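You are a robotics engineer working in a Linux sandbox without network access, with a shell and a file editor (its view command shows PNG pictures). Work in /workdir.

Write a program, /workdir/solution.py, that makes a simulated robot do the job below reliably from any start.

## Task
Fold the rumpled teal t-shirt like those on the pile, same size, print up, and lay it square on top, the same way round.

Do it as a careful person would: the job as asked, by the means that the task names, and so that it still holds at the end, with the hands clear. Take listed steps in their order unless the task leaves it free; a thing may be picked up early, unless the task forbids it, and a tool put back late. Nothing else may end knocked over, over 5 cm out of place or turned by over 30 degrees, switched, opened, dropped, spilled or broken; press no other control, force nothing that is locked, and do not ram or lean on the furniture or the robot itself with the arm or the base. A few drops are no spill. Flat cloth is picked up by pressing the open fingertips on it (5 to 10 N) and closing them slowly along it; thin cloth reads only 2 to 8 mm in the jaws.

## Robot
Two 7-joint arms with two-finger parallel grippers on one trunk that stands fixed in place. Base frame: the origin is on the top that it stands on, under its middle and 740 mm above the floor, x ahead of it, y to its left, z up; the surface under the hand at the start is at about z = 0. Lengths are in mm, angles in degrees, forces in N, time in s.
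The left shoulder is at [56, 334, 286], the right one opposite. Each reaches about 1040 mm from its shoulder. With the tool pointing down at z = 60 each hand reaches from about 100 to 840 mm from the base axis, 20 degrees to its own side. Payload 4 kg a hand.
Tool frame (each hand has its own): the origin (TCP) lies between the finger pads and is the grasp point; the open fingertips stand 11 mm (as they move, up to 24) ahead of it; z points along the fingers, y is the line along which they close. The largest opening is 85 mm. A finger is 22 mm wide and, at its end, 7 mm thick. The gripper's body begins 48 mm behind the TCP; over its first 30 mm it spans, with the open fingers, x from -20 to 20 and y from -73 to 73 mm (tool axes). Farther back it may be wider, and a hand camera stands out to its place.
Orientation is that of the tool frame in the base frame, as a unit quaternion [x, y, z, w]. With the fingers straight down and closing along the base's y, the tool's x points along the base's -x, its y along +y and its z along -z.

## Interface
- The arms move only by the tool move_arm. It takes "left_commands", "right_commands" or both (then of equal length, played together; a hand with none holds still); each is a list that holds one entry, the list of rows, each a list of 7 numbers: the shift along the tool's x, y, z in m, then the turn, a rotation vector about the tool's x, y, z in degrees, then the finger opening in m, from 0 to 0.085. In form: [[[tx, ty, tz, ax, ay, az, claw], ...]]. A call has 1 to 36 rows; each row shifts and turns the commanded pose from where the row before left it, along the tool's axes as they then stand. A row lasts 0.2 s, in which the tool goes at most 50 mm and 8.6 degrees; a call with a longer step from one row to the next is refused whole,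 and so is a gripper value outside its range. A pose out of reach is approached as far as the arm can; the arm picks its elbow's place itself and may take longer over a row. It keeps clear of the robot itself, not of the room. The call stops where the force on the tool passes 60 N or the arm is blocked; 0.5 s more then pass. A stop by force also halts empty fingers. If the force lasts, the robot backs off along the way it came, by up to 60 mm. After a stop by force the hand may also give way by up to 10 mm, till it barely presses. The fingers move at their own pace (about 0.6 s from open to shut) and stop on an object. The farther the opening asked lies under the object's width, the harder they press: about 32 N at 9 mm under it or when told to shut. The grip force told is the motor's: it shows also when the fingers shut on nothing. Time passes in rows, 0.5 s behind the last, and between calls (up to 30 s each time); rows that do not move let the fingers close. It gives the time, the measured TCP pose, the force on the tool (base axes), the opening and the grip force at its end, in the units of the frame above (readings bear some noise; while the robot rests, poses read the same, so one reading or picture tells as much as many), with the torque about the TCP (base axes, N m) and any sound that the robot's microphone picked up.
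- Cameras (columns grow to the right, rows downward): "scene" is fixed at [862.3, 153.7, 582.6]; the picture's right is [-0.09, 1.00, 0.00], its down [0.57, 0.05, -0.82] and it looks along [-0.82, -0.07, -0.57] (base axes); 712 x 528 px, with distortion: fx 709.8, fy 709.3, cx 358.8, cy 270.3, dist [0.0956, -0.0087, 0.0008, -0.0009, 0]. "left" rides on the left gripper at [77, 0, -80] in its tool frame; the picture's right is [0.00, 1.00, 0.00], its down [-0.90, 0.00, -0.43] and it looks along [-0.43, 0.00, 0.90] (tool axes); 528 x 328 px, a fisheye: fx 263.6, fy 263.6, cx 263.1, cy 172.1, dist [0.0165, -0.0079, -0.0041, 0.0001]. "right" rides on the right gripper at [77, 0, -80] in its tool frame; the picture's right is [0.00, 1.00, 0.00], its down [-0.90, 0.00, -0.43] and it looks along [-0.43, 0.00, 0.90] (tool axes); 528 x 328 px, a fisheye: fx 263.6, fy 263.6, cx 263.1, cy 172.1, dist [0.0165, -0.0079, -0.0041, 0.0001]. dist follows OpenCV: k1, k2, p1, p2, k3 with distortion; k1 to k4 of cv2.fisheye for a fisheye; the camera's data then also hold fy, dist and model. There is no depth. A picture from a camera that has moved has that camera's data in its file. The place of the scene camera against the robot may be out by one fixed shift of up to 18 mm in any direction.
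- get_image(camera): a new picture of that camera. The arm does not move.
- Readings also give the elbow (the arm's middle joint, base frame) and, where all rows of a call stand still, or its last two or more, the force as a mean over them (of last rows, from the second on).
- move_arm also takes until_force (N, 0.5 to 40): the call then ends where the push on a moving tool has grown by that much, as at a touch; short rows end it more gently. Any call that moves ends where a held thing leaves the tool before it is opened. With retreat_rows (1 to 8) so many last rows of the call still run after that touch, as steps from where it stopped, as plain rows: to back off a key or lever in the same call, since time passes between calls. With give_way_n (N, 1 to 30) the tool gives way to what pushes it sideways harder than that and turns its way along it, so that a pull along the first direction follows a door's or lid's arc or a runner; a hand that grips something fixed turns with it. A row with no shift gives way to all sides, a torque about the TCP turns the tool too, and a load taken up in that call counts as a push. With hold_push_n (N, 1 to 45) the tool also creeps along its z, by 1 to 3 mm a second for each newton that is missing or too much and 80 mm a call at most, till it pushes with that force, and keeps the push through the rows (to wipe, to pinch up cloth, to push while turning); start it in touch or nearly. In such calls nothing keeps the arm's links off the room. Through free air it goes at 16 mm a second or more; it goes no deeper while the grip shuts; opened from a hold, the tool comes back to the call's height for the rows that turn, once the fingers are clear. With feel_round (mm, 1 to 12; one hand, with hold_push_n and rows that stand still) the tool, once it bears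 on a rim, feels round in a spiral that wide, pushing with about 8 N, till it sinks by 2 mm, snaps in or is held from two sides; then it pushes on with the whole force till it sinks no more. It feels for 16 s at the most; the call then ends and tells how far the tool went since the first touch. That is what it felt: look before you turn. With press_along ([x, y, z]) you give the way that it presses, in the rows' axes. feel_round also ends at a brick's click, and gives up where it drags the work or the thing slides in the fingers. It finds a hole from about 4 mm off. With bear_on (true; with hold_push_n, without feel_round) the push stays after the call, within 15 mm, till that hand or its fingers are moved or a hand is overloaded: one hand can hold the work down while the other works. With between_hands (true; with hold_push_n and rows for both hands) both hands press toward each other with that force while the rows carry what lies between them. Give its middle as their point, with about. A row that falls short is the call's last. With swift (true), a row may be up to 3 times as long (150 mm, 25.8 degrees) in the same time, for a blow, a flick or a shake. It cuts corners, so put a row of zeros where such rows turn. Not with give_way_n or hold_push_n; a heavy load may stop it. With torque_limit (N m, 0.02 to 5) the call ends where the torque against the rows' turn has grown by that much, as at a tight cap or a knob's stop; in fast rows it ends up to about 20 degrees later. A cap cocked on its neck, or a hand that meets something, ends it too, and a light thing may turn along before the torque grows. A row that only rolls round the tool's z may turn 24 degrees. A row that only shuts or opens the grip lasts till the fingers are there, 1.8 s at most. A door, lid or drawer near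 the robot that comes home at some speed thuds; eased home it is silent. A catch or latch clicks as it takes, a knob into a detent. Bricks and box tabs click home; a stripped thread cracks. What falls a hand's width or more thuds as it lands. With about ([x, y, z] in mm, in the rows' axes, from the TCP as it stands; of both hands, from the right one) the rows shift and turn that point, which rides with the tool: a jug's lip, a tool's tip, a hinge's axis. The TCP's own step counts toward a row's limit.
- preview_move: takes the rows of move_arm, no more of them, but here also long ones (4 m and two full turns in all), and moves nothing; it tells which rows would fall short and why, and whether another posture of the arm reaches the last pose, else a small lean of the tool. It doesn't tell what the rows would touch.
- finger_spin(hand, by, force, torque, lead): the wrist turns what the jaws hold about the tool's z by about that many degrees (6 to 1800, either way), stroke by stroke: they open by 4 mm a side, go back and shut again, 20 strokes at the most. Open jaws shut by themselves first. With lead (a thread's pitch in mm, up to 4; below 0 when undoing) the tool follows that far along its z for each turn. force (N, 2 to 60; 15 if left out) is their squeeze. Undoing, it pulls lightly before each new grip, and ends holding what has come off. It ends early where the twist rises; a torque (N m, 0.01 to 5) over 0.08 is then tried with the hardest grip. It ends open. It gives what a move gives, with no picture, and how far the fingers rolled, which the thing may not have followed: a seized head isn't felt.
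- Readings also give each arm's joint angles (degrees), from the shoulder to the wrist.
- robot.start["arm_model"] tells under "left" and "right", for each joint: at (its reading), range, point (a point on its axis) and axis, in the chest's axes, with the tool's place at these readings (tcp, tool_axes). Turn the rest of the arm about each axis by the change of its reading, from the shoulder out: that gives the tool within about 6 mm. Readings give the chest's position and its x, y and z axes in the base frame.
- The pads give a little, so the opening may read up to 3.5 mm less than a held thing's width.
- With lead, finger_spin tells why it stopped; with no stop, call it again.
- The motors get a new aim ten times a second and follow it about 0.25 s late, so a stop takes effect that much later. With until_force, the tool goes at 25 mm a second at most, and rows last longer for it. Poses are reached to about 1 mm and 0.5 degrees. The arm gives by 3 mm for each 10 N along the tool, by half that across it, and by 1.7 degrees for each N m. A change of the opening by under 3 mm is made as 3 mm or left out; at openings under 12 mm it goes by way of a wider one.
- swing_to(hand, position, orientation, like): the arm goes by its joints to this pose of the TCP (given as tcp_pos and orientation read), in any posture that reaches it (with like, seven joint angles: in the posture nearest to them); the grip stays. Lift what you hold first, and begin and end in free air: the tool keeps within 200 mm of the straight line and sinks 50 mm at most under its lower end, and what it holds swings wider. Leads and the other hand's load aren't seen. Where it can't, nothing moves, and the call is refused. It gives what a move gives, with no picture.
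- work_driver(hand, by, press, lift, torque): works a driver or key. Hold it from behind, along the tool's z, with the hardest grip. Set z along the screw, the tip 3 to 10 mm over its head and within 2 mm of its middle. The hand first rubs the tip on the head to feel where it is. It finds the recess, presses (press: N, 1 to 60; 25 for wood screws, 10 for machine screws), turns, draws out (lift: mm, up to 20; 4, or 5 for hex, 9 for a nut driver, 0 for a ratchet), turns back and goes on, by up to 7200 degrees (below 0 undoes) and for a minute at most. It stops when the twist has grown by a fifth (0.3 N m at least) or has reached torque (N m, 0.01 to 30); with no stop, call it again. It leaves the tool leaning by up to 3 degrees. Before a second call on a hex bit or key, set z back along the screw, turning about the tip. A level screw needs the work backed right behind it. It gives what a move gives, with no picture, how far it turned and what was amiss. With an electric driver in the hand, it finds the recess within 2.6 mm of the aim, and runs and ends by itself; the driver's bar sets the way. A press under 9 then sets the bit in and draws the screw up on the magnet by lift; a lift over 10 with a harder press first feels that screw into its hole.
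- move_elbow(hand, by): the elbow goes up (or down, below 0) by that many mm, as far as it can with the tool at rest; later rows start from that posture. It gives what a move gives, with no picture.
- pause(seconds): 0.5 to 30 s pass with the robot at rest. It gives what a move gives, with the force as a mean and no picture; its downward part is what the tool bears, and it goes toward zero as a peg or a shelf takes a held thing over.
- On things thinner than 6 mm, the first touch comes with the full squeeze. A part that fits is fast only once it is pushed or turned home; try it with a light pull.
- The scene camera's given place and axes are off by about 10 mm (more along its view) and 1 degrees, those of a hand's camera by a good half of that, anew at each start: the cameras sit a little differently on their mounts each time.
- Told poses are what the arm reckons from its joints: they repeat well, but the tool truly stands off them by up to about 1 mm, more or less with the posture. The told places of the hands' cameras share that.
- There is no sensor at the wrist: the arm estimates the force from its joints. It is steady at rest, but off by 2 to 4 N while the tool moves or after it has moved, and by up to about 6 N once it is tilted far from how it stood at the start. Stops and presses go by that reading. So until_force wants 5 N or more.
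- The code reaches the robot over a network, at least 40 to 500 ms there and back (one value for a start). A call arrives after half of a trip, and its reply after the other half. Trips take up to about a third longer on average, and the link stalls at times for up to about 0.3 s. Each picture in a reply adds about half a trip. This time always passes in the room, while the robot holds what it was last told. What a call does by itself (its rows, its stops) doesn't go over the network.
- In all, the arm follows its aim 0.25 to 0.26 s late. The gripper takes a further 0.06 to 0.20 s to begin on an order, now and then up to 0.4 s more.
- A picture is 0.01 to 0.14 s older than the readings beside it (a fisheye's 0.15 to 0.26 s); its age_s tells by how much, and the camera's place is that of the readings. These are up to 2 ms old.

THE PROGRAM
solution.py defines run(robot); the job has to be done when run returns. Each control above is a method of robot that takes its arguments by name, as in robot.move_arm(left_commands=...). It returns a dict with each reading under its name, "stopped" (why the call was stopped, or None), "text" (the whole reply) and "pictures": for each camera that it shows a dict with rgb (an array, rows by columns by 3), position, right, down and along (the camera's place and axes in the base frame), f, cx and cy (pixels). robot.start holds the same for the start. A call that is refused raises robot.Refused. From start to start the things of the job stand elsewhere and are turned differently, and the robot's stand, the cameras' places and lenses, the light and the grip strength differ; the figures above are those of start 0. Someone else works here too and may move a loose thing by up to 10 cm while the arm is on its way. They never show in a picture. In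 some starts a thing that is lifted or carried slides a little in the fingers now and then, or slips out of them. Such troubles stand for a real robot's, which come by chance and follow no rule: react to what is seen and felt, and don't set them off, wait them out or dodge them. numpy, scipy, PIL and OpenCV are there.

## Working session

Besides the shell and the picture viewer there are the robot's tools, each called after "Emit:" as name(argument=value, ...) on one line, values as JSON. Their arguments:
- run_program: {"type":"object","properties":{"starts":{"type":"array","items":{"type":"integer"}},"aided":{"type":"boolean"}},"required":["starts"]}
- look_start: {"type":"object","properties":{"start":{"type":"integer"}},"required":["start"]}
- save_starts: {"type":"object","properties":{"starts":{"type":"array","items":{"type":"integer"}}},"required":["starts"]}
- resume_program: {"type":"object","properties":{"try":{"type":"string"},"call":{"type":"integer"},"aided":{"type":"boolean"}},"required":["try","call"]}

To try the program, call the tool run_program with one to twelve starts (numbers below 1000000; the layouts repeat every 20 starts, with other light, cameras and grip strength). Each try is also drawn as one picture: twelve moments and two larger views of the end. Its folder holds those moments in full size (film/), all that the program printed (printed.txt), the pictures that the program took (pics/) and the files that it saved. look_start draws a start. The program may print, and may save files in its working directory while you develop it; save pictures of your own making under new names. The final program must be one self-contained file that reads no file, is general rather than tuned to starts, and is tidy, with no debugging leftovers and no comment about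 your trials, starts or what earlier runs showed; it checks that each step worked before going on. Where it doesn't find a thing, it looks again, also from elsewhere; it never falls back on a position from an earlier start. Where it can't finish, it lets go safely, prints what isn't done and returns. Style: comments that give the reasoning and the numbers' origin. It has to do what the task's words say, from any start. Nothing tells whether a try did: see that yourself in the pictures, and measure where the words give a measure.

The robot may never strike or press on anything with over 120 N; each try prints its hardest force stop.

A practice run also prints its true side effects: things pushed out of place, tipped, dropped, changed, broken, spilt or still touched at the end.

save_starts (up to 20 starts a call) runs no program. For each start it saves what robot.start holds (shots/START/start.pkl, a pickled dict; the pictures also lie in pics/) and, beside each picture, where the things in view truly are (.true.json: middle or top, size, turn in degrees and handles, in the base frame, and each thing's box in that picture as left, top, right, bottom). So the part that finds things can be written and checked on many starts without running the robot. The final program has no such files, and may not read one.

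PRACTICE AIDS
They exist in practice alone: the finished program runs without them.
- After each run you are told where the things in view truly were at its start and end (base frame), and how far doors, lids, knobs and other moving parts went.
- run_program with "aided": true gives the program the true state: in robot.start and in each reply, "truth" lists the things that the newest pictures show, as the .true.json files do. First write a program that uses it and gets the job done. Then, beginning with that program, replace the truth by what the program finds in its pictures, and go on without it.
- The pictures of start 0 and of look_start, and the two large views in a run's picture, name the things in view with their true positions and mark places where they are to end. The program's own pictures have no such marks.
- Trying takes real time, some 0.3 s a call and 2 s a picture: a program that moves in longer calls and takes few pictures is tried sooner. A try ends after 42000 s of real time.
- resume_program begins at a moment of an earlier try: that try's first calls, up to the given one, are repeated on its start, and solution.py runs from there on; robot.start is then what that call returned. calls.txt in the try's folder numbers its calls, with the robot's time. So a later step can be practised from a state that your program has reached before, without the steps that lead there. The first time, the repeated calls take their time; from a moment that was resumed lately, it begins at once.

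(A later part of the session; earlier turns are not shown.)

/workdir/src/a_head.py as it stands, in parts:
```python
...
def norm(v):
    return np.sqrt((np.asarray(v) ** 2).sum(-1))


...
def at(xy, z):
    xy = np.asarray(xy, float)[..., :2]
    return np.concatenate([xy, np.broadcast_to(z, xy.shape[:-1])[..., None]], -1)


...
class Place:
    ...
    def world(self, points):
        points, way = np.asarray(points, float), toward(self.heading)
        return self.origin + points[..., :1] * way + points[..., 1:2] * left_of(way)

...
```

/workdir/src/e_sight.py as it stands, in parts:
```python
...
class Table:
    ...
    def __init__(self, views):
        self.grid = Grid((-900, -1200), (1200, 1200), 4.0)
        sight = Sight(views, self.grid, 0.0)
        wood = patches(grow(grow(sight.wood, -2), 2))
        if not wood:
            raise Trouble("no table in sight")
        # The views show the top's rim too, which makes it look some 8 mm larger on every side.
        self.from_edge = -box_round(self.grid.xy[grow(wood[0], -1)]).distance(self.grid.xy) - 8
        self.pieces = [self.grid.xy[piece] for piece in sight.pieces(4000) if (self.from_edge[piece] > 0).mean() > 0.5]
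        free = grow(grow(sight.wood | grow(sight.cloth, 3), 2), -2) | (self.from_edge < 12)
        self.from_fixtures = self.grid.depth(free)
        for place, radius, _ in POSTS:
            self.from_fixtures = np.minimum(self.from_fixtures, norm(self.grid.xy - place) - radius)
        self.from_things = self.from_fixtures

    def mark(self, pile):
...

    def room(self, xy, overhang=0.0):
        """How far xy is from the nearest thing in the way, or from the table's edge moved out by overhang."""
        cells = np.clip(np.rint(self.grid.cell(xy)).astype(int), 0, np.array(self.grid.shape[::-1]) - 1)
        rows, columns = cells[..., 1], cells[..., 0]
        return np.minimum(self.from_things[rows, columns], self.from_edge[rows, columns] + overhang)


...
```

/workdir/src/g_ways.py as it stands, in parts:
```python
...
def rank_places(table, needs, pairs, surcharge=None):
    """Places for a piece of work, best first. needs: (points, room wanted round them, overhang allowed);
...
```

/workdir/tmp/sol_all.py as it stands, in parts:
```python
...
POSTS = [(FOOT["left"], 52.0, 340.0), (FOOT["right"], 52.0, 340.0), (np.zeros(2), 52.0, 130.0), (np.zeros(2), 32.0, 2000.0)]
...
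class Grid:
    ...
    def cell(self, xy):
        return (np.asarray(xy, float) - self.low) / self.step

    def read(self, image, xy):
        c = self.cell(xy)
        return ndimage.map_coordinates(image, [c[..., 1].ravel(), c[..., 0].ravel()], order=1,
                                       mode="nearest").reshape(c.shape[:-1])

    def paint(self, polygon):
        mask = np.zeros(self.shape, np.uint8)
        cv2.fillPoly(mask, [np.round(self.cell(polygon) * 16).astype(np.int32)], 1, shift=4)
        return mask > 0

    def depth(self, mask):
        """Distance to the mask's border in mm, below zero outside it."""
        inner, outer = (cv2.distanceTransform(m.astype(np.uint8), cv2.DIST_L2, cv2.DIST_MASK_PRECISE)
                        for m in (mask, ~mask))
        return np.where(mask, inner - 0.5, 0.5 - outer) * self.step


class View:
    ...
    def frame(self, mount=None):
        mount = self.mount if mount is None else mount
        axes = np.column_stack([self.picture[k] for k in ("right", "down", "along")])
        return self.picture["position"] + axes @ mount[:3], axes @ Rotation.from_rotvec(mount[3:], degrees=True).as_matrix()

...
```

```bash
cd /workdir && cat src/f_hands.py src/g_ways.py src/h_sites.py
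```

```text
# ---------------------------------------------------------------- looking and handling

class Worker:
    """The robot with its eyes and hands, and what it knows of the table."""

    def __init__(self, robot):
        self.robot, self.arms = robot, Arms(robot)
        self.mounts = {h: np.zeros(6) for h in HANDS}
        self.table = self.pile = self.released = None

    def photos(self, poses, swing=True):
        if swing:
            self.arms.swing(poses)
        # The last rows stand still, as a fisheye's picture is up to 0.26 s old.
        self.arms.play({h: [pose, pose] for h, pose in poses.items()})
        return [View(h, self.robot.get_image(camera=h)["pictures"][h], self.mounts[h]) for h in poses]

    def look(self, target, height=600.0):
        """Four views of the target, so that fingers and arms hide no part of it in all of them."""
        return (self.photos(viewpoints(target, self.pile, height))
                + self.photos(viewpoints(target, self.pile, height - 40, turn=45.0, apart=130.0)))

    def holds(self, h):
        # Empty jaws read 0, a single fold of this cloth about 2 mm.
        return self.arms.width(h) > 0.8

    def handle(self, plan, gap=32.0, wipe=24.0, turn_back=False):
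        """Pinch the cloth with jaws that open by gap, take it along the plan's ways, and let go of it.
        If it slips from one hand, the other lays it down all the same, or with turn_back where it came from."""
        arms, poses = self.arms, plan.poses
        self.released = np.mean([grip.way[-1, :2] for grip in plan.grips.values()], 0)
        arms.swing({**{h: PARKED[h] for h in HANDS if h not in poses}, **{h: way[0] for h, way in poses.items()}})
        if not arms.can_play({h: way[1:] for h, way in poses.items()}):
            raise Missed("the arms can't follow the planned way")
        self.pinch(plan, gap)
        grip = next(iter(plan.grips.values()))
        reached, last = 1, len(grip.way)
        for stop in ([grip.rest + 1] if grip.rest else []) + [last]:
            done = arms.play({h: way[reached + 1:stop + 1] for h, way in poses.items()})
            if not done or not all(self.holds(h) for h in poses):
                reached = min(range(reached, stop + 1), key=lambda k: sum(norm(way[k].p - arms.aim[h].p) for h, way in poses.items()))
                if any(self.holds(h) for h in poses):
                    rest = range(reached, 1, -1) if turn_back else range(min(reached + 1, last), last + 1)
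                    arms.play({h: [way[k] for k in rest or [2]] for h, way in poses.items()})
                self.drop(poses)
                raise Trouble("the cloth slipped on the way" if done or arms.now["stopped"] else "an arm fell short on the way")
            reached = stop
        self.let_go(plan, wipe)

    def drop(self, hands):
        """Open the jaws where they are, and rise."""
        aim = self.arms.aim
        self.arms.play({h: [aim[h].moved(0, 40.0), aim[h].moved(UP * excess(HOVER + 25 - aim[h].p[2]), 40.0)] for h in hands})

    def pinch(self, plan, gap):
        def across_edge(h):
            line = unit(plan.poses[h][1].axes()[:2, 1])
            return at(line * np.sign(line @ toward(plan.grips[h].out[0])), 0.0)

        # The inner finger stays where it is put down and pins the cloth, while the outer one sweeps the edge up to it.
        # Aiming 1 mm into the table presses with 5 to 8 N, as the arm gives by 3 mm for 10 N.
        steps = [(1, 45), (1, 10), (1, -1.2), (1, -1.2), (0.75, -0.5), (0.5, -0.5), (0.25, -0.5), (0, -0.5), (0, -0.5)]
        ways = {h: [way[1].moved(across_edge(h) * gap * s / 2 + UP * z, gap * s) for s, z in steps] for h, way in plan.poses.items()}
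        self.arms.play({h: [plan.poses[h][0].moved(0, gap), way[0]] for h, way in ways.items()})
        if not self.arms.play({h: way[1:] for h, way in ways.items()}, pressing=True) or not all(self.holds(h) for h in ways):
            self.drop(ways)
            raise Missed("a pinch came up empty")

    def let_go(self, plan, wipe):
        """Open without pushing the cloth back, stroke the edge flat with the trailing finger, and rise."""
        ways = {}
        for h, way in plan.poses.items():
            line = unit(way[-2].axes()[:2, 1])
            on = at(line * (line @ unit((plan.grips[h].way[-1] - plan.grips[h].way[-2])[:2])), 0.0)
            ways[h] = [way[-2].moved(on * 3, 12.0), way[-2].moved(on * 12, 24.0), way[-2].moved(on * (12 + wipe), 24.0),
                       way[-2].moved(on * (12 + wipe) + UP * 35, 24.0), way[-1].moved(0, 24.0)]
        self.arms.play(ways)


# ---------------------------------------------------------------- the ways of the fingertips

def fold_grips(picks, ends, height):
    """An edge goes over on an arc that is flatter than a half circle, so that it doesn't pull on the fold."""
    angle, grips = np.linspace(0, np.pi, 11), []
    for pick, end in zip(picks, ends):
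        xy = pick + (end - pick) * ((1 - np.cos(angle)) / 2)[:, None]
        z = 0.375 * norm(end - pick) * np.sin(angle) + height * np.minimum(1, angle / 1.2)
        grips.append(Grip(at(xy, z), np.full(len(angle), bearing(pick - end))))
    return either_hand(grips)


def lay_grips(bites, middle, ends, travel, hang, drag, floor=0.0, height=10.0, slack=15.0):
    """Peel the cloth off the table till it hangs free, and lay it down again while travelling on, so that it
    trails out flat behind the hands. bites: (place, bearing of the edge); middle: of the cloth as it lies;
    ends: where the fingertips let go; hang: the cloth's length below them; drag: how far its end is to slide."""
    picks, ends, way = np.array([bite[0] for bite in bites]), np.array(ends), toward(travel)
    first, last = picks.mean(0), ends.mean(0)
    # A hand that ends farther on has more cloth under it, and rides higher by as much.
    lead = (ends - last) @ way
    top, start = hang + floor + 25, last - way * (hang + drag)
    peak = first + unit(middle - first) * min(norm(middle - first), 0.5 * hang)
    peak += unit(start - peak) * min(norm(start - peak), 40)
    peel = np.array([(0, 0, 0), (0.15, 0.28, 0), (0.45, 0.58, 0.1), (0.8, 0.85, 0.3), (1, 1, 0.5)])
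    down = np.array([(0.08, 0.9), (0.3, 0.72), (0.55, 0.5), (0.78, 0.28), (0.93, 0.12), (1, 0)])
    centre = np.vstack([at(first + (peak - first) * peel[:, :1], top * peel[:, 1]), at([(peak + start) / 2, start], top),
                        at(start + (last - start) * down[:, :1], floor + height + (hang - height) * down[:, 1])])
    turned = np.concatenate([peel[:, 2], [0.8], np.ones(7)])
    raised = np.concatenate([peel[:, 1], np.ones(8)])
    landed = np.concatenate([np.zeros(7), np.pi / 2 * down[:, 0] ** 2])
    tilt = at(np.sin(landed)[:, None] * way, np.cos(landed) * raised)
    choices = []
    for hands in itertools.permutations(HANDS, len(bites)):
        if len(bites) == 1:
            turn, half, line = wrap(travel - bites[0][1], 180) * turned, np.zeros(len(turned)), 0.0
        else:
            # The line from the right hand to the left one turns the way round on which the arms don't cross.
            before, after = (SIDE[hands[0]] * (pair[0] - pair[1]) for pair in (picks, ends - lead[:, None] * way))
            line = 90 + wrap(bearing(before) - 90)
            turn = (90 + wrap(bearing(after) - 90) - line) * turned
            half = (norm(before) + (norm(after) - norm(before)) * turned) / 2
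        choices.append({h: Grip(centre + at(SIDE[h] * half[:, None] * toward(line + turn), 0.0) + ahead * tilt, out + turn, slack, rest=6)
                        for h, (_, out), ahead in zip(hands, bites, lead)})
    return choices


def mirror(point, a, b):
    across = left_of(unit(b - a))
    return point - 2 * ((point - a) @ across) * across


class Pattern:
    """The folds that bring the flat shirt to the size of those on the pile, in the shirt's own frame."""

    def __init__(self, pile):
        # The flaps spring open a little at the hem while the packet hangs, so the strip is folded narrower there.
        self.half_top, self.half_hem = pile.width / 2 - 2, pile.width / 2 - 11
        self.length = pile.length + 4
        # The two hands hold the strip's ends this far from its middle, where the flaps are.
        self.spread = 62.0

    def crease(self, side):
        return np.array([0, side * self.half_hem]), np.array([LENGTH, side * self.half_top])

    def outline(self, sides):
        """The outline with these sides folded in."""
        points = trace(OUTLINE, 4.0)[0]
        for side in sides:
            points = points[side * points[:, 1] < np.interp(points[:, 0], (0, LENGTH), (self.half_hem, self.half_top))]
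        return points

    def side_picks(self, side):
        return (np.array([SLEEVE_TIP, HEM_CORNER]) + SIDE_INSETS) * (1, side)

    def side_fold(self, place, side, picks):
        return fold_grips(picks, [place.world(mirror(place.local(pick), *self.crease(side))) for pick in picks], 13.0)

    def hem_fold(self, place, picks, collar):
        """collar: how far along the strip ends. The fold itself takes up some 8 mm of cloth."""
        local = place.local(picks)
        return fold_grips(picks, place.world(local * (-1, 1) + (2 * (collar - self.length) - 8, 0)), 28.0)

    def carry(self, packet, pile):
        """The packet is taken by its fold. Hanging, it shows the print to the side where the hem was; laid down
        travelling the other way, it comes to lie print up, with the fold where the hands end."""
        inset, spots = INSET + 2, np.array([self.spread, -self.spread])
        picks = packet.world(np.column_stack([np.full(2, inset - packet.length / 2), spots]))
        ends = pile.world(np.column_stack([np.full(2, inset - packet.length / 2), -spots]))
        return lay_grips([(pick, packet.heading + 180) for pick in picks], packet.origin, ends, pile.heading + 180,
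                         hang=packet.length - inset, drag=10.0, floor=pile.top, height=20.0, slack=8.0)


def rank_places(table, needs, pairs, surcharge=None):
    """Places for a piece of work, best first. needs: (points, room wanted round them, overhang allowed);
    pairs: ways of two hands at table height. All in the place's own frame."""
    spots = table.grid.xy[::4, ::4].reshape(-1, 2)
    spots = spots[(table.room(spots) > 0) & (norm(spots) < 900)]
    found = []
    for heading in range(0, 360, 6):
        place = Place(spots[:, None], float(heading))
        # Room that is short counts much; more of it than is needed still counts a little.
        short = np.concatenate([room - table.room(place.world(points), overhang) for points, room, overhang in needs], -1)
        cost = 6 * excess(short.max(-1)) + 2 * excess(short).sum(-1) + 0.5 * excess(short + 40).max(-1)
        keep = np.argsort(cost)[:250]
        place, cost = Place(spots[keep, None], float(heading)), cost[keep]
        for a, b in pairs:
            a, b = place.world(a), place.world(b)
            cost += np.minimum(pair_awkwardness(a, b).max(-1), pair_awkwardness(b, a).max(-1))
        if surcharge:
            cost += surcharge(place)
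        found += [(c, Place(spot, float(heading))) for c, spot in zip(cost, spots[keep])]
    tried = []
    for cost, place in sorted(found, key=lambda entry: entry[0]):
        if not any(norm(place.origin - t.origin) < 45 and abs(wrap(place.heading - t.heading)) < 15 for t in tried):
            tried.append(place)
            yield cost, place


def flat_sites(table, pile, pattern, side):
    """Where to lay the shirt flat by that side, so that the hands can reach all that the folds need."""
    picks = {s: pattern.side_picks(s) for s in (1, -1)}
    pairs = [[np.array([pick, mirror(pick, *pattern.crease(s))]) for pick in picks[s]] for s in (1, -1)]
    fold = LENGTH - pattern.length
    pairs.append([np.array([(along, s * pattern.spread) for along in (INSET, fold + INSET, 2 * fold - INSET)]) for s in (1, -1)])
    # The outer finger comes down beside each edge that is pinched, and must find the table there.
    beside = np.array([SLEEVE_TIP + (0, 15), HEM_CORNER + (10, 15), (-15, pattern.spread)])
    needs = [(trace(OUTLINE, 45.0)[0], 8, 20), (np.array([(110, 0), (210, 0), (310, 0)]), 100, 20), (np.vstack([beside, beside * (1, -1)]), 15, 0),
             (np.array([SLEEVE_TIP + (0, 45), SLEEVE_TIP + (-60, 20), HEM_CORNER + (10, 50)]) * (1, -side), 5, 100)]

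    def turning(place):
        return 2 * excess(abs(wrap(place.heading - pile.heading - 180)) - 70)

    return rank_places(table, needs, pairs, turning)


def site_plans(site, pile, pattern):
    for s in (1, -1):
        yield plan_move(pattern.side_fold(site, s, site.world(pattern.side_picks(s))), pile)
    yield plan_move(pattern.hem_fold(site, site.world([(INSET, pattern.spread), (INSET, -pattern.spread)]), LENGTH), pile)
    yield plan_move(pattern.carry(Box(site.world((LENGTH - pattern.length / 2, 0)), site.heading, pattern.length, pile.width, 20.0), pile), pile)


def lanes(table, middle):
    """Where to draw the shirt out by one corner, which ends at the place's origin, so that both its ends can be pinched."""
    line = np.column_stack([np.arange(-500, 1, 50.0), np.zeros(11)])
    needs = [(line[2:-1], 85, 30), (np.array([(10, 0), (-420, 0), (-500, 0)]), 50, 0), (np.array([(-560, 0)]), 20, 60)]
    return rank_places(table, needs, [(line[-1:], line[:3])], lambda place: 0.1 * norm(place.world([(-580, 0)])[:, 0] - middle))


def spreads(table, a, b):
    """Where to lay the shirt down by two far ends, so that either end can be pinched together with the far corner."""
    half = np.array([(15, 250), (-100, 250), (-200, 220), (-300, 150), (-310, 50)], float)
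    needs = [(np.vstack([half, half * (1, -1)]), 20, 0), (np.array([(-130, -100), (-130, 0), (-130, 100)]), 110, 0),
             (np.array([(-350, -130), (-350, 0), (-350, 130)]), 10, 60)]
    pairs = [([(0, 225)], [(0, -225)])] + [([(0, 225 * s)], [(-280, 130 * s)]) for s in (1, -1)]
    return rank_places(table, needs, pairs, lambda place: 0.4 * abs(wrap(place.heading + 90 - bearing(a - b), 180)))
```

```bash
cd /workdir && cat src/j_job.py src/dev.py dev/hook.py tmp/mk.sh tmp/load.py tmp/t9.py
```

```text
# ---------------------------------------------------------------- the job

class Job(Worker):
    def survey(self):
        """Look over the whole table, learn how the hand cameras sit, and find the pile and the shirt."""
        def poses(x, y, z, heading, lean):
            return {h: Pose(np.array([x, y * SIDE[h], z], float), heading * SIDE[h], toward(heading * SIDE[h]) * lean, 85.0) for h in HANDS}

        # The hand that stands farther out goes first, to make way for the other.
        first = poses(400, 330, 480, 0, 22)
        self.arms.swing({h: first[h] for h in sorted(HANDS, key=lambda h: -SIDE[h] * self.arms.aim[h].p[1])})
        views = []
        # Ahead, inward, outward, then two low ones: near and far views together tell a camera's shift from its turn.
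        for spot in [(420, 230, 560, -20, 22), (330, 230, 540, -95, 22), (340, 480, 520, 70, 25), (330, 230, 300, -30, 25), (260, 300, 330, 40, 10)]:
            views += self.photos(poses(*spot), swing=False)
        for _ in range(2):
            calibrate(views, self.mounts, Grid((-200, -700), (900, 700), 2.0))
        self.table = Table(views)
        found = []
        for piece in self.table.pieces:
            top, agreement = print_level(views, piece.mean(0))
            box = folded_shirt(views, piece.mean(0), top)
            if box is not None and box.distance(piece.mean(0)) < 0:
                found.append((agreement, box))
        if not found:
            raise Trouble("no pile of folded shirts in sight")
        self.pile = max(found, key=lambda entry: entry[0])[1]
        self.table.mark(self.pile)
        self.pattern = Pattern(self.pile)
        others = [piece for piece in self.table.pieces if self.pile.distance(piece.mean(0)) > 0]
        if not others:
            raise Trouble("no rumpled shirt in sight")
        self.where, self.sites, self.drawn = others[0].mean(0), {}, None

    def find(self, level=4.0):
        """Look at the shirt."""
        for _ in range(3):
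            sight = Sight(self.look(self.where), Grid.round(self.where, 560, 2.0), level, self.pile)
            pieces = [piece for piece in sight.pieces(2500) if (self.table.room(sight.grid.xy[piece]) > -10).mean() > 0.3]
            if not pieces:
                continue
            cloth, aimed = Cloth(sight, pieces[0]), self.where
            self.where = cloth.middle
            if norm(cloth.middle - aimed) < 170:
                return cloth
        raise Trouble("the shirt is not to be seen")

    def first_plan(self, places, choices, tries=12):
        for _, place in itertools.islice(places, tries):
            plan = plan_move(choices(place), self.pile)
            if plan:
                return plan, place
        return None, None

    def draw_out(self, cloth):
        """Hang the shirt by one end and trail it out on the table. What hung lowest is a corner of it, and now lies farthest back."""
        corners = list(cloth.ends())
        if self.drawn is not None:
            corners.sort(key=lambda corner: -norm(corner - self.drawn))
        corners += [cloth.outermost(toward(way)) for way in range(0, 360, 60)]
        for corner in corners:
            bite = cloth.bite(corner)
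            if self.table.room(bite[0] + 36 * toward(bite[1])) < 3:
                continue
            plan, lane = self.first_plan(lanes(self.table, cloth.middle), lambda lane: lay_grips(
                [bite], cloth.middle, [lane.origin], lane.heading, hang=510.0, drag=50.0, slack=20.0), 6)
            if plan:
                self.where, self.drawn = lane.world((-220, 0)), lane.origin
                return self.handle(plan)
        raise Trouble("no end of the shirt is within reach")

    def spread(self, cloth):
        """Lift the shirt by both ends and lay it down sideways: it then lies open but for one fold along that line."""
        bites = [cloth.bite(corner) for corner in cloth.ends()]
        half = min(norm(bites[0][0] - bites[1][0]), 450.0) / 2
        plan, place = self.first_plan(spreads(self.table, *cloth.ends()), lambda place: [
            choice for s in (1, -1) for choice in lay_grips(bites, cloth.middle, place.world([(0, s * half), (0, -s * half)]),
                                                            place.heading, hang=330.0, drag=50.0, slack=20.0)])
        if plan:
            self.where, self.drawn = place.world((-130, 0)), None
            self.handle(plan, wipe=0.0)
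        return plan is not None

    def good_sites(self, side):
        for cost, site in itertools.islice(flat_sites(self.table, self.pile, self.pattern, side), 14):
            key = (*site.origin, site.heading)
            if key not in self.sites:
                self.sites[key] = all(site_plans(site, self.pile, self.pattern))
            if self.sites[key]:
                yield cost, site

    def lay_flat(self, cloth, fit, side, print_up):
        """Lift the shirt by the sleeve and the hem of one side and trail it out, print down, where it is to be folded.
        Laid down with those corners on its other side, it has been turned over."""
        to = -side if print_up else side
        bites = [(pick, fit.place.heading + 90 * side) for pick in fit.side_picks(side)]
        ends = self.pattern.side_picks(to)
        plan, site = self.first_plan(self.good_sites(to), lambda site: lay_grips(
            bites, cloth.middle, site.world(ends), site.heading + 90 * to, hang=SLEEVE_TIP[1] + abs(ends[:, 1].mean()) + 10, drag=60.0), 5)
        if plan:
            self.where, self.drawn = site.world((LENGTH / 2, 0)), None
            self.handle(plan)
        return plan is not None

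    def open_up(self):
        """Work the shirt open till it lies flat, print down."""
        for _ in range(9):
            cloth = self.find()
            fit = cloth.fit(OUTLINE)[0]
            print_up = len(cloth.ink) * cloth.grid.step ** 2 > 500
            showing = {s: (fit.agreement(SLEEVE_TIP * (1, s), 75), fit.agreement(HEM_CORNER * (1, s), 75)) for s in (1, -1)}
            print('fit', round(fit.score), fit.place, 'stray', fit.stray, 'missing', fit.missing, np.round(list(showing.values()), 2).tolist(), print_up, 'area', cloth.area, 'len', norm(np.subtract(*cloth.ends())))
            if not print_up and fit.stray < 1500 and fit.missing < 3000 and min(pair[1] for pair in showing.values()) > 0.6:
                return fit
            sides = sorted((s for s, (sleeve, hem) in showing.items() if fit.score > 450 and sleeve > 0.25 and hem > 0.35), key=lambda s: -sum(showing[s]))
            try:
                if any(self.lay_flat(cloth, fit, s, print_up) for s in sides):
                    continue
                if self.drawn is None or norm(np.subtract(*cloth.ends())) < 450 or not self.spread(cloth):
                    self.draw_out(cloth)
            except Trouble as trouble:
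                print(trouble)
        raise Trouble("the shirt would not lie flat")

    def fold_over(self, choices, **how):
        plan = plan_move(choices, self.pile)
        if plan is None:
            raise Trouble("the hands can't reach the next fold")
        self.handle(plan, **how)

    def fold(self, fit):
        """Both sides to the middle, then the hem up to the shoulders. Gives the packet."""
        pattern, done = self.pattern, []
        for side in (1, -1):
            self.fold_over(pattern.side_fold(fit.place, side, fit.side_picks(side)))
            done.append(side)
            self.where = fit.place.world((LENGTH / 2, 0))
            fit = Fit(self.find(), pattern.outline(done), fit.place)
            print('fold', side, round(fit.score), fit.place, 'stray', fit.stray, 'missing', fit.missing)
            if fit.stray > 1500 or fit.missing > 4000:
                raise Trouble("a side fold is not straight")
        picks = [(fit.corner((0, across), (-1, 0), 20.0)[0] + INSET + 2, across) for across in (pattern.spread, -pattern.spread)]
        collar = fit.corner((LENGTH, 0), (1, 0), 100.0)[0]
        self.fold_over(pattern.hem_fold(fit.place, fit.place.world(picks), collar), gap=40.0)
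        self.where = fit.place.world((LENGTH - pattern.length / 2, 0))
        local = fit.place.local(self.find(10.0).edge)
        low, high = np.percentile(local, (4, 96), axis=0)
        packet = Box(fit.place.world((low + high) / 2), fit.place.heading, *(high - low), 20.0)
        print('packet', packet, local.min(0), local.max(0))
        return packet

    def stack(self, packet):
        self.fold_over(self.pattern.carry(packet, self.pile), gap=42.0, wipe=8.0, turn_back=True)
        self.final = self.look(self.pile.origin, 480.0)

    def do(self):
        self.survey()
        for _ in range(2):
            fit = self.open_up()
            try:
                return self.stack(self.fold(fit))
            except Trouble as trouble:
                print(trouble)
        raise Trouble("the shirt is not folded")


def run(robot):
    job = Job(robot)
    try:
        job.do()
    except Trouble as trouble:
        print("Not done:", trouble)
    job.arms.swing(PARKED)


import time as _time, json as _json, re as _re
_T0 = _time.time()
_print = print
def print(*a):
    with open('log.txt', 'a') as f: _print(*a, file=f)
class Spy:
    """Development wrapper that logs every call."""
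    def __init__(s, robot):
        s._r = robot; s.start = robot.start; s.Refused = robot.Refused; s.n = 0; s.truth = None; s.pile = None
        s._truth(robot.start)
    def _truth(s, st):
        for t in st.get('truth') or []:
            if t['name'] == 'toddler t-shirt': s.truth = t
            if t['name'].startswith('folded') and t['centre'][2] > 45: s.pile = t
    def __getattr__(s, name):
        f = getattr(s._r, name)
        def call(**kw):
            try:
                st = f(**kw)
            except s.Refused as e:
                print('   REFUSED', name, e); raise
            s.n += 1; s._truth(st)
            extra = [l for l in st['text'].split('\n') if not l.startswith(('left_', 'right_', 'time_s', 'chest', 'pictures')) and 'joints allow a turn' not in l]
            if 'left_tcp_pos' in st and name != 'preview_move':
                out = f"  #{s.n} {name} t={st['time_s']} real={_time.time()-_T0:.0f}"
                for h in ('left', 'right'):
                    if h + '_commands' in kw or kw.get('hand') == h:
                        out += f" | {h[0]} {np.round(st[h+'_tcp_pos']).astype(int).tolist()} F{np.round(st[h+'_force']).astype(int).tolist()} w{st[h+'_gripper_width']}/{st[h+'_gripper_force']:.0f} q{np.round(st[h+'_joint angles']).astype(int).tolist()}".replace(', ', ',')
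                print(out, *extra)
            elif name == 'get_image':
                t = s.truth
                print(f"  #{s.n} image {kw['camera']}", '' if not t else _json.dumps({k: t[k] for k in ('own_corners', 'neck', 'lies_open', 'top_z')}).replace('.0,', ',').replace('.0]', ']').replace(' ', ''))
            else:
                print(f"  #{s.n} {name}", *extra)
            return st
        return call
import pickle as _pickle, traceback as _tb
np.set_printoptions(precision=1,suppress=True,legacy='1.25')
_run=run; _find=Job.find; _handle=Worker.handle; _survey=Job.survey; _stack=Job.stack; _N=[0]
def _north(im): return np.ascontiguousarray(np.swapaxes(im,0,1)[::-1,::-1])
def _ortho(views,g,z):
    ims=[]
    for v in views:
        rgb,sh=v.flatten(g,z); rgb[~sh]=np.nan; ims.append(rgb)
    import warnings
    with warnings.catch_warnings():
        warnings.simplefilter('ignore'); im=np.nan_to_num(np.nanmedian(ims,0))
    return im[...,::-1].astype(np.uint8).copy()
def find(self,*a,**k):
    c=_find(self,*a,**k); _N[0]+=1; g=Grid.round(c.middle,330,1.5)
    im=_ortho(c.sight.views,g,4)
    cv2.imwrite(f'o{_N[0]:02d}.png',_north(im))
    _pickle.dump(dict(low=c.grid.low,mask=np.packbits(c.mask),ink=np.packbits(c.sight.ink&c.mask),shape=c.mask.shape,middle=c.middle,truth=self.robot.truth,call=self.robot.n),open(f'o{_N[0]:02d}.pkl','wb'))
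    print('LOOK',_N[0],'call',self.robot.n,'middle',c.middle)
    return c
def handle(self,plan,*a,**k):
    import sys
    print('HANDLE',sys._getframe(1).f_code.co_name,'call',self.robot.n,round(plan.cost,1),round(plan.fault,1),{h:(g.way[0,:2].round().tolist(),g.way[-1].round().tolist()) for h,g in plan.grips.items()})
    return _handle(self,plan,*a,**k)
def survey(self):
    _survey(self); print('SURVEY',self.pile,self.where,self.mounts)
    _pickle.dump(dict(mounts=self.mounts,pile=vars(self.pile)),open('survey.pkl','wb'))
def stack(self,packet):
    r=_stack(self,packet); g=Grid.round(self.pile.origin,165,0.75)
    im=_ortho(self.final[:1],g,75); cv2.polylines(im,[g.cell(self.pile.corners()).astype(np.int32)],True,(0,0,255),1)
    cv2.imwrite('o99.png',_north(im)); return r
Job.find=find; Worker.handle=handle; Job.survey=survey; Job.stack=stack
def run(robot):
    try: _run(Spy(robot))
    except Exception: print(_tb.format_exc()); raise
cat src/[a-y]_*.py src/dev.py "$@" > solution.py; date
import glob, json, os, sys, pickle, cv2, numpy as np
def source(*extra):
    ns={'__name__':'sol'}; import types; m=types.ModuleType('sol'); sys.modules['sol']=m
    txt=''.join(open(f).read() for f in sorted(glob.glob('/workdir/src/[a-y]_*.py')))
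    exec(compile(txt,'sol_all','exec'),m.__dict__); open('/workdir/tmp/sol_all.py','w').write(txt)
    return m
def pic(f):
    p=json.load(open(f[:-4]+'.json')); p={k:(np.array(v) if isinstance(v,list) else v) for k,v in p.items()}
    p['rgb']=cv2.imread(f)[...,::-1].copy(); return p
def hand_pics(d):
    return [(f.split('_')[-1][:-4],pic(f),f) for f in sorted(glob.glob(d+'/pics/*.png')) if 'scene' not in f and '000_' not in f]
def survey_dir(i): return f'/workdir/runs/{"007" if i<12 else "008"}_start{i}'
def north(im): return np.ascontiguousarray(np.swapaxes(im,0,1)[::-1,::-1])
import sys; sys.path.insert(0,'tmp')
from load import *; import time
S=source(); np.set_printoptions(precision=0,suppress=True,legacy='1.25')
D=pickle.load(open('tmp/tables.pkl','rb')); M=pickle.load(open('tmp/mounts.pkl','rb'))
# outline fit on the flat shirt of the earlier experiment
P=hand_pics('runs/010_start0'); print([p[2][-14:] for p in P][:12])
pile=S.Box(np.array([342.,418]),167.,224,187,58.)
for k in range(0,12,2):
    vs=[S.View(p[0],p[1],M[0]['mounts'][p[0]]) for p in P[k:k+2]]
    t=time.time(); s=S.Sight(vs,S.Grid.round(np.array([330,0.]),560,2.),4,pile); ps=s.pieces(2500)
    if not ps: continue
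    c=S.Cloth(s,ps[0]); f=c.fit(S.OUTLINE)
    print(k,c.area,np.mean(S.dot(c.edge-c.middle,c.normal)),[(round(x.score),x.place.origin,round(x.place.heading),x.stray,x.missing) for x in f[:2]],round(time.time()-t,1))
class Fake: pass
for i in (0,1,5,12,13):
    j=S.Job.__new__(S.Job); j.table=D[i]['table']; j.pile=D[i]['pile']; j.table.mark(j.pile); j.pattern=S.Pattern(j.pile); j.sites={}; j.drawn=None
    def handle(plan,**k): print('   ',round(plan.cost,1),{h:(g.way[0,:2],g.way[6],g.way[-1]) for h,g in plan.grips.items()},round(time.time()-t,1)); j.plan=plan
    j.handle=handle
    def cloth(poly):
        s=Fake(); s.grid=S.Grid.round(poly.mean(0),560,2.); s.ink=np.zeros(s.grid.shape,bool); return S.Cloth(s,s.grid.paint(poly))
    h=D[i]['heap']; t=time.time(); print(i); j.draw_out(cloth(h[S.spatial.ConvexHull(h).vertices]))
    g=next(iter(j.plan.grips.values())); lane=S.Place(g.way[-1,:2],S.bearing(g.way[-1]-g.way[6]))
    t=time.time(); print(j.spread(cloth(lane.world([(24,0),(-150,70),(-400,40),(-480,0),(-300,-70),(-100,-50)]))))
    a,b=[g.way[-1,:2] for g in j.plan.grips.values()]; g=next(iter(j.plan.grips.values())); back=S.unit((g.way[6]-g.way[-1])[:2])
    for a,b in ((a,b),(b,a)):
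        u=S.unit(b-a); poly=np.array([a+u*x+back*y for x,y in [(-24,0),(127,196),(90,304),(223,289),(314,272),(400,190),(487,0)]])
        poly=poly if np.cross(u,back)<0 else poly[::-1]
        side=1 if np.cross(u,back)>0 else -1
        pl=S.Place(np.zeros(2),S.bearing(u)+side*52.5); pl.origin=a-24*u-pl.world((0,155*side))
        c=cloth(pl.world(S.OUTLINE[[k for k in range(len(S.OUTLINE)) if not (S.OUTLINE[k,1]*side<=0 and S.OUTLINE[k,0]<300)]])); f=c.fit(S.OUTLINE)[0]
        for up in (True,False):
            t=time.time(); print(round(f.score),j.lay_flat(c,f,side if S.norm(f.place.origin-pl.origin)<20 else 0,up))
```

```bash
cd /workdir && python3 - <<'EOF'
import re
p='src/g_ways.py'; s=open(p).read()
s=s.replace('''    centre = np.vstack([at(first + (peak - first) * peel[:, :1], top * peel[:, 1]), at([(peak + start) / 2, start], top),''','''    # On the way across, the hanging cloth passes ahead of the robot's columns.
    across = np.maximum((peak + start) / 2, (220, -np.inf))
    centre = np.vstack([at(first + (peak - first) * peel[:, :1], top * peel[:, 1]), at([across, start], top),''')
s=s.replace('''def rank_places(table, needs, pairs, surcharge=None):
    """Places for a piece of work, best first. needs: (points, room wanted round them, overhang allowed);
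    pairs: ways of two hands at table height. All in the place's own frame."""''','''def rank_places(table, needs, pairs, curtain, surcharge):
    """Places for a piece of work, best first. needs: (points, room wanted round them, overhang allowed);
    pairs: ways of two hands at table height; curtain: points over which the cloth hangs. All in the place's own frame."""''')
s=s.replace('''        short = np.concatenate([room - table.room(place.world(points), overhang) for points, room, overhang in needs], -1)
''','''        short = np.concatenate([room - table.room(place.world(points), overhang) for points, room, overhang in needs]
                               + [0.5 * (50 - table.from_robot[table.cells(place.world(curtain))])], -1)
''')
s=s.replace('''        if surcharge:
            cost += surcharge(place)
''','''        cost += surcharge(place)
''')
open(p,'w').write(s)
p='src/e_sight.py'; s=open(p).read()
s=s.replace('''        self.from_fixtures = self.grid.depth(free)
        for place, radius, _ in POSTS:
            self.from_fixtures = np.minimum(self.from_fixtures, norm(self.grid.xy - place) - radius)
        self.from_things = self.from_fixtures
''','''        self.from_things = self.from_fixtures = np.minimum(self.grid.depth(free), np.min([norm(self.grid.xy - place) - radius for place, radius, _ in POSTS], 0))
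        # Hanging cloth must not get between the columns or behind them.
        self.from_robot = self.grid.depth(~self.grid.paint([(-900, -385), (115, -385), (115, -260), (55, -100), (55, 100), (115, 260), (115, 385), (-900, 385)]))
''')
s=s.replace('''    def room(self, xy, overhang=0.0):
        """How far xy is from the nearest thing in the way, or from the table's edge moved out by overhang."""
        cells = np.clip(np.rint(self.grid.cell(xy)).astype(int), 0, np.array(self.grid.shape[::-1]) - 1)
        rows, columns = cells[..., 1], cells[..., 0]
        return np.minimum(self.from_things[rows, columns], self.from_edge[rows, columns] + overhang)
''','''    def cells(self, xy):
        cells = np.clip(np.rint(self.grid.cell(xy)).astype(int), 0, np.array(self.grid.shape[::-1]) - 1)
        return cells[..., 1], cells[..., 0]

    def room(self, xy, overhang=0.0):
        """How far xy is from the nearest thing in the way, or from the table's edge moved out by overhang."""
        cells = self.cells(xy)
        return np.minimum(self.from_things[cells], self.from_edge[cells] + overhang)
''')
open(p,'w').write(s)
p='src/h_sites.py'; s=open(p).read()
s=s.replace("return rank_places(table, needs, pairs, turning)","return rank_places(table, needs, pairs, np.array([(0, 310), (130, 310), (260, 310), (390, 310)]) * (1, -side), turning)")
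s=s.replace("[(line[-1:], line[:3])], lambda place:","[(line[-1:], line[:3])], [(-560, 0)], lambda place:")
s=s.replace("return rank_places(table, needs, pairs, lambda place: 0.4","return rank_places(table, needs, pairs, [(-370, -210), (-370, 0), (-370, 210)], lambda place: 0.4")
open(p,'w').write(s)
EOF
cat tmp/t8.py; sed -i 's/j.table.mark(j.pile);/j.table.from_robot=j.table.grid.depth(~j.table.grid.paint([(-900, -385), (115, -385), (115, -260), (55, -100), (55, 100), (115, 260), (115, 385), (-900, 385)])); j.table.mark(j.pile);/' tmp/t9.py; time python3 tmp/t9.py 2>&1 | tail -50
```

```text
import sys; sys.path.insert(0,'tmp')
from load import *; import time
S=source(); np.set_printoptions(precision=0,suppress=True)
data=pickle.load(open('tmp/mounts.pkl','rb'))
if len(sys.argv)>1:
    old=pickle.load(open('tmp/tables.pkl','rb'))
    for i in range(20):
        old[i]['table']=S.Table([S.View(p[0],p[1],data[i]['mounts'][p[0]]) for p in hand_pics(survey_dir(i))])
    pickle.dump(old,open('tmp/tables.pkl','wb'))
D=pickle.load(open('tmp/tables.pkl','rb')); ims=[]
for i in range(20):
    T,pile=D[i]['table'],D[i]['pile']; pile.length=223;pile.width=186; T.mark(pile); pat=S.Pattern(pile); g=T.grid
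    im=np.dstack([(T.room(g.xy)>0)*120]*3).astype(np.uint8)
    for side,col in ((1,(0,255,0)),(-1,(0,128,255))):
        t=time.time(); c,site=next(S.flat_sites(T,pile,pat,side)); t1=time.time()-t
        cv2.polylines(im,[g.cell(site.world(S.OUTLINE)).astype(np.int32)],True,col,1)
        print(i,side,round(c),site.origin,site.heading,round(t1,1),end=' ')
        if side==1: print([p and round(p.cost,1) for p in S.site_plans(site,pile,pat)],round(time.time()-t,1),end=' | ')
    print(flush=True)
    im=north(im[120:480,120:450]); cv2.putText(im,str(i),(5,35),0,1.2,(0,255,255),2); ims.append(im)
cv2.imwrite('tmp/a.png',np.vstack([np.hstack(ims[r*5:r*5+5]) for r in range(4)]))
987 True
    2.1 {'left': (array([ 222., -112.]), array([ 479., -302.,  511.]), array([422., 241.,  10.])), 'right': (array([ 496., -214.]), array([ 188., -333.,  416.]), array([141., 116.,  10.]))} 0.9
987 True
1
    0.2 {'left': (array([269., -96.]), array([279.,  19., 535.]), array([220., 576.,  10.]))} 0.4
    3.6 {'right': (array([266., 131.]), array([552.,  92., 355.]), array([ 270., -162.,   10.])), 'left': (array([222., 565.]), array([260., 416., 355.]), array([-22., 162.,  10.]))} 1.0
True
    1.7 {'left': (array([411., 108.]), array([502., -92., 511.]), array([229., 381.,  10.])), 'right': (array([ 275., -150.]), array([ 249., -238.,  416.]), array([ 23., 153.,  10.]))} 6.6
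988 True
    4.9 {'right': (array([411., 108.]), array([637., 122., 511.]), array([ 138., -100.,   10.])), 'left': (array([ 275., -150.]), array([518., 388., 416.]), array([106., 205.,  10.]))} 8.1
988 True
    9.1 {'right': (array([264., 273.]), array([637., 122., 511.]), array([ 138., -100.,   10.])), 'left': (array([-10., 167.]), array([518., 388., 416.]), array([106., 205.,  10.]))} 0.8
987 True
    3.6 {'left': (array([264., 273.]), array([502., -92., 511.]), array([229., 381.,  10.])), 'right': (array([-10., 167.]), array([ 249., -238.,  416.]), array([ 23., 153.,  10.]))} 1.9
987 True
5
    0.2 {'left': (array([ 294., -107.]), array([257., -29., 535.]), array([316., 528.,  10.]))} 0.4
    1.6 {'left': (array([315., 519.]), array([602., -91., 355.]), array([319., 164.,  10.])), 'right': (array([267.,  81.]), array([ 307., -418.,  355.]), array([  25., -164.,   10.]))} 9.8
True
    2.1 {'right': (array([ 460., -106.]), array([653.,  10., 511.]), array([ 154., -212.,   10.])), 'left': (array([324., 152.]), array([534., 276., 416.]), array([122.,  93.,  10.]))} 6.0
991 True
    5.9 {'left': (array([ 460., -106.]), array([430., 299., 511.]), array([  65., -107.,   10.])), 'right': (array([324., 152.]), array([647., 104., 416.]), array([ 345., -231.,   10.]))} 7.1
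991 True
987 False
    3.4 {'right': (array([ 308., -274.]), array([653.,  10., 511.]), array([ 154., -212.,   10.])), 'left': (array([  36., -168.]), array([534., 276., 416.]), array([122.,  93.,  10.]))} 1.2
987 True
12
    0.6 {'left': (array([426., -78.]), array([448.,  -4., 535.]), array([332., 544.,  10.]))} 0.5
    0.5 {'left': (array([334., 535.]), array([707., 145., 355.]), array([378., 335.,  10.])), 'right': (array([424., 103.]), array([ 487., -237.,  355.]), array([158., -47.,  10.]))} 1.3
True
    0.9 {'right': (array([572., 101.]), array([ 492., -202.,  511.]), array([ 87., 163.,  10.])), 'left': (array([384., 321.]), array([688.,  15., 416.]), array([353., 317.,  10.]))} 5.4
986 True
    3.1 {'left': (array([572., 101.]), array([614., -76., 511.]), array([341., 397.,  10.])), 'right': (array([384., 321.]), array([ 361., -222.,  416.]), array([135., 169.,  10.]))} 7.4
986 True
    1.0 {'left': (array([458., -98.]), array([614., -76., 511.]), array([341., 397.,  10.])), 'right': (array([170., -50.]), array([ 361., -222.,  416.]), array([135., 169.,  10.]))} 1.7
988 True
    1.0 {'right': (array([458., -98.]), array([ 492., -202.,  511.]), array([ 87., 163.,  10.])), 'left': (array([170., -50.]), array([688.,  15., 416.]), array([353., 317.,  10.]))} 0.9
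988 True
13
    0.2 {'right': (array([ 418., -319.]), array([ 373., -203.,  535.]), array([  44., -656.,   10.]))} 0.3
    0.2 {'left': (array([ 310., -291.]), array([390.,  46., 355.]), array([  61., -144.,   10.])), 'right': (array([  50., -649.]), array([ 612., -338.,  355.]), array([ 283., -528.,   10.]))} 0.6
True
    2.0 {'right': (array([363., -96.]), array([534.,  28., 511.]), array([ 261., -445.,   10.])), 'left': (array([  73., -142.]), array([281., 174., 416.]), array([  55., -217.,   10.]))} 5.5
984 True
    17.3 {'right': (array([363., -96.]), array([ 374., -505.,  511.]), array([487.,  29.,  10.])), 'left': (array([  73., -142.]), array([  88., -444.,  416.]), array([182.,  -3.,  10.]))} 16.4
984 True
    3.0 {'left': (array([ 476., -294.]), array([581., -49., 511.]), array([  47., -163.,   10.])), 'right': (array([ 288., -514.]), array([ 642., -335.,  416.]), array([ 201., -429.,   10.]))} 1.1
988 True
    3.5 {'right': (array([ 476., -294.]), array([534.,  28., 511.]), array([ 261., -445.,   10.])), 'left': (array([ 288., -514.]), array([281., 174., 416.]), array([  55., -217.,   10.]))} 1.8
988 True
real	2m9.526s
user	4m1.252s
sys	0m0.339s
```

```bash
cd /workdir && bash tmp/mk.sh dev/hook.py && python3 -c "import ast;ast.parse(open('solution.py').read())" && grep -n "from_robot" src/*.py | head
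```

```text
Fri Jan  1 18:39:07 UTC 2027
src/e_sight.py:91:        self.from_robot = self.grid.depth(~self.grid.paint([(-900, -385), (115, -385), (115, -260), (55, -100), (55, 100), (115, 260), (115, 385), (-900, 385)]))
src/g_ways.py:107:                               + [0.5 * (50 - table.from_robot[table.cells(place.world(curtain))])], -1)
```

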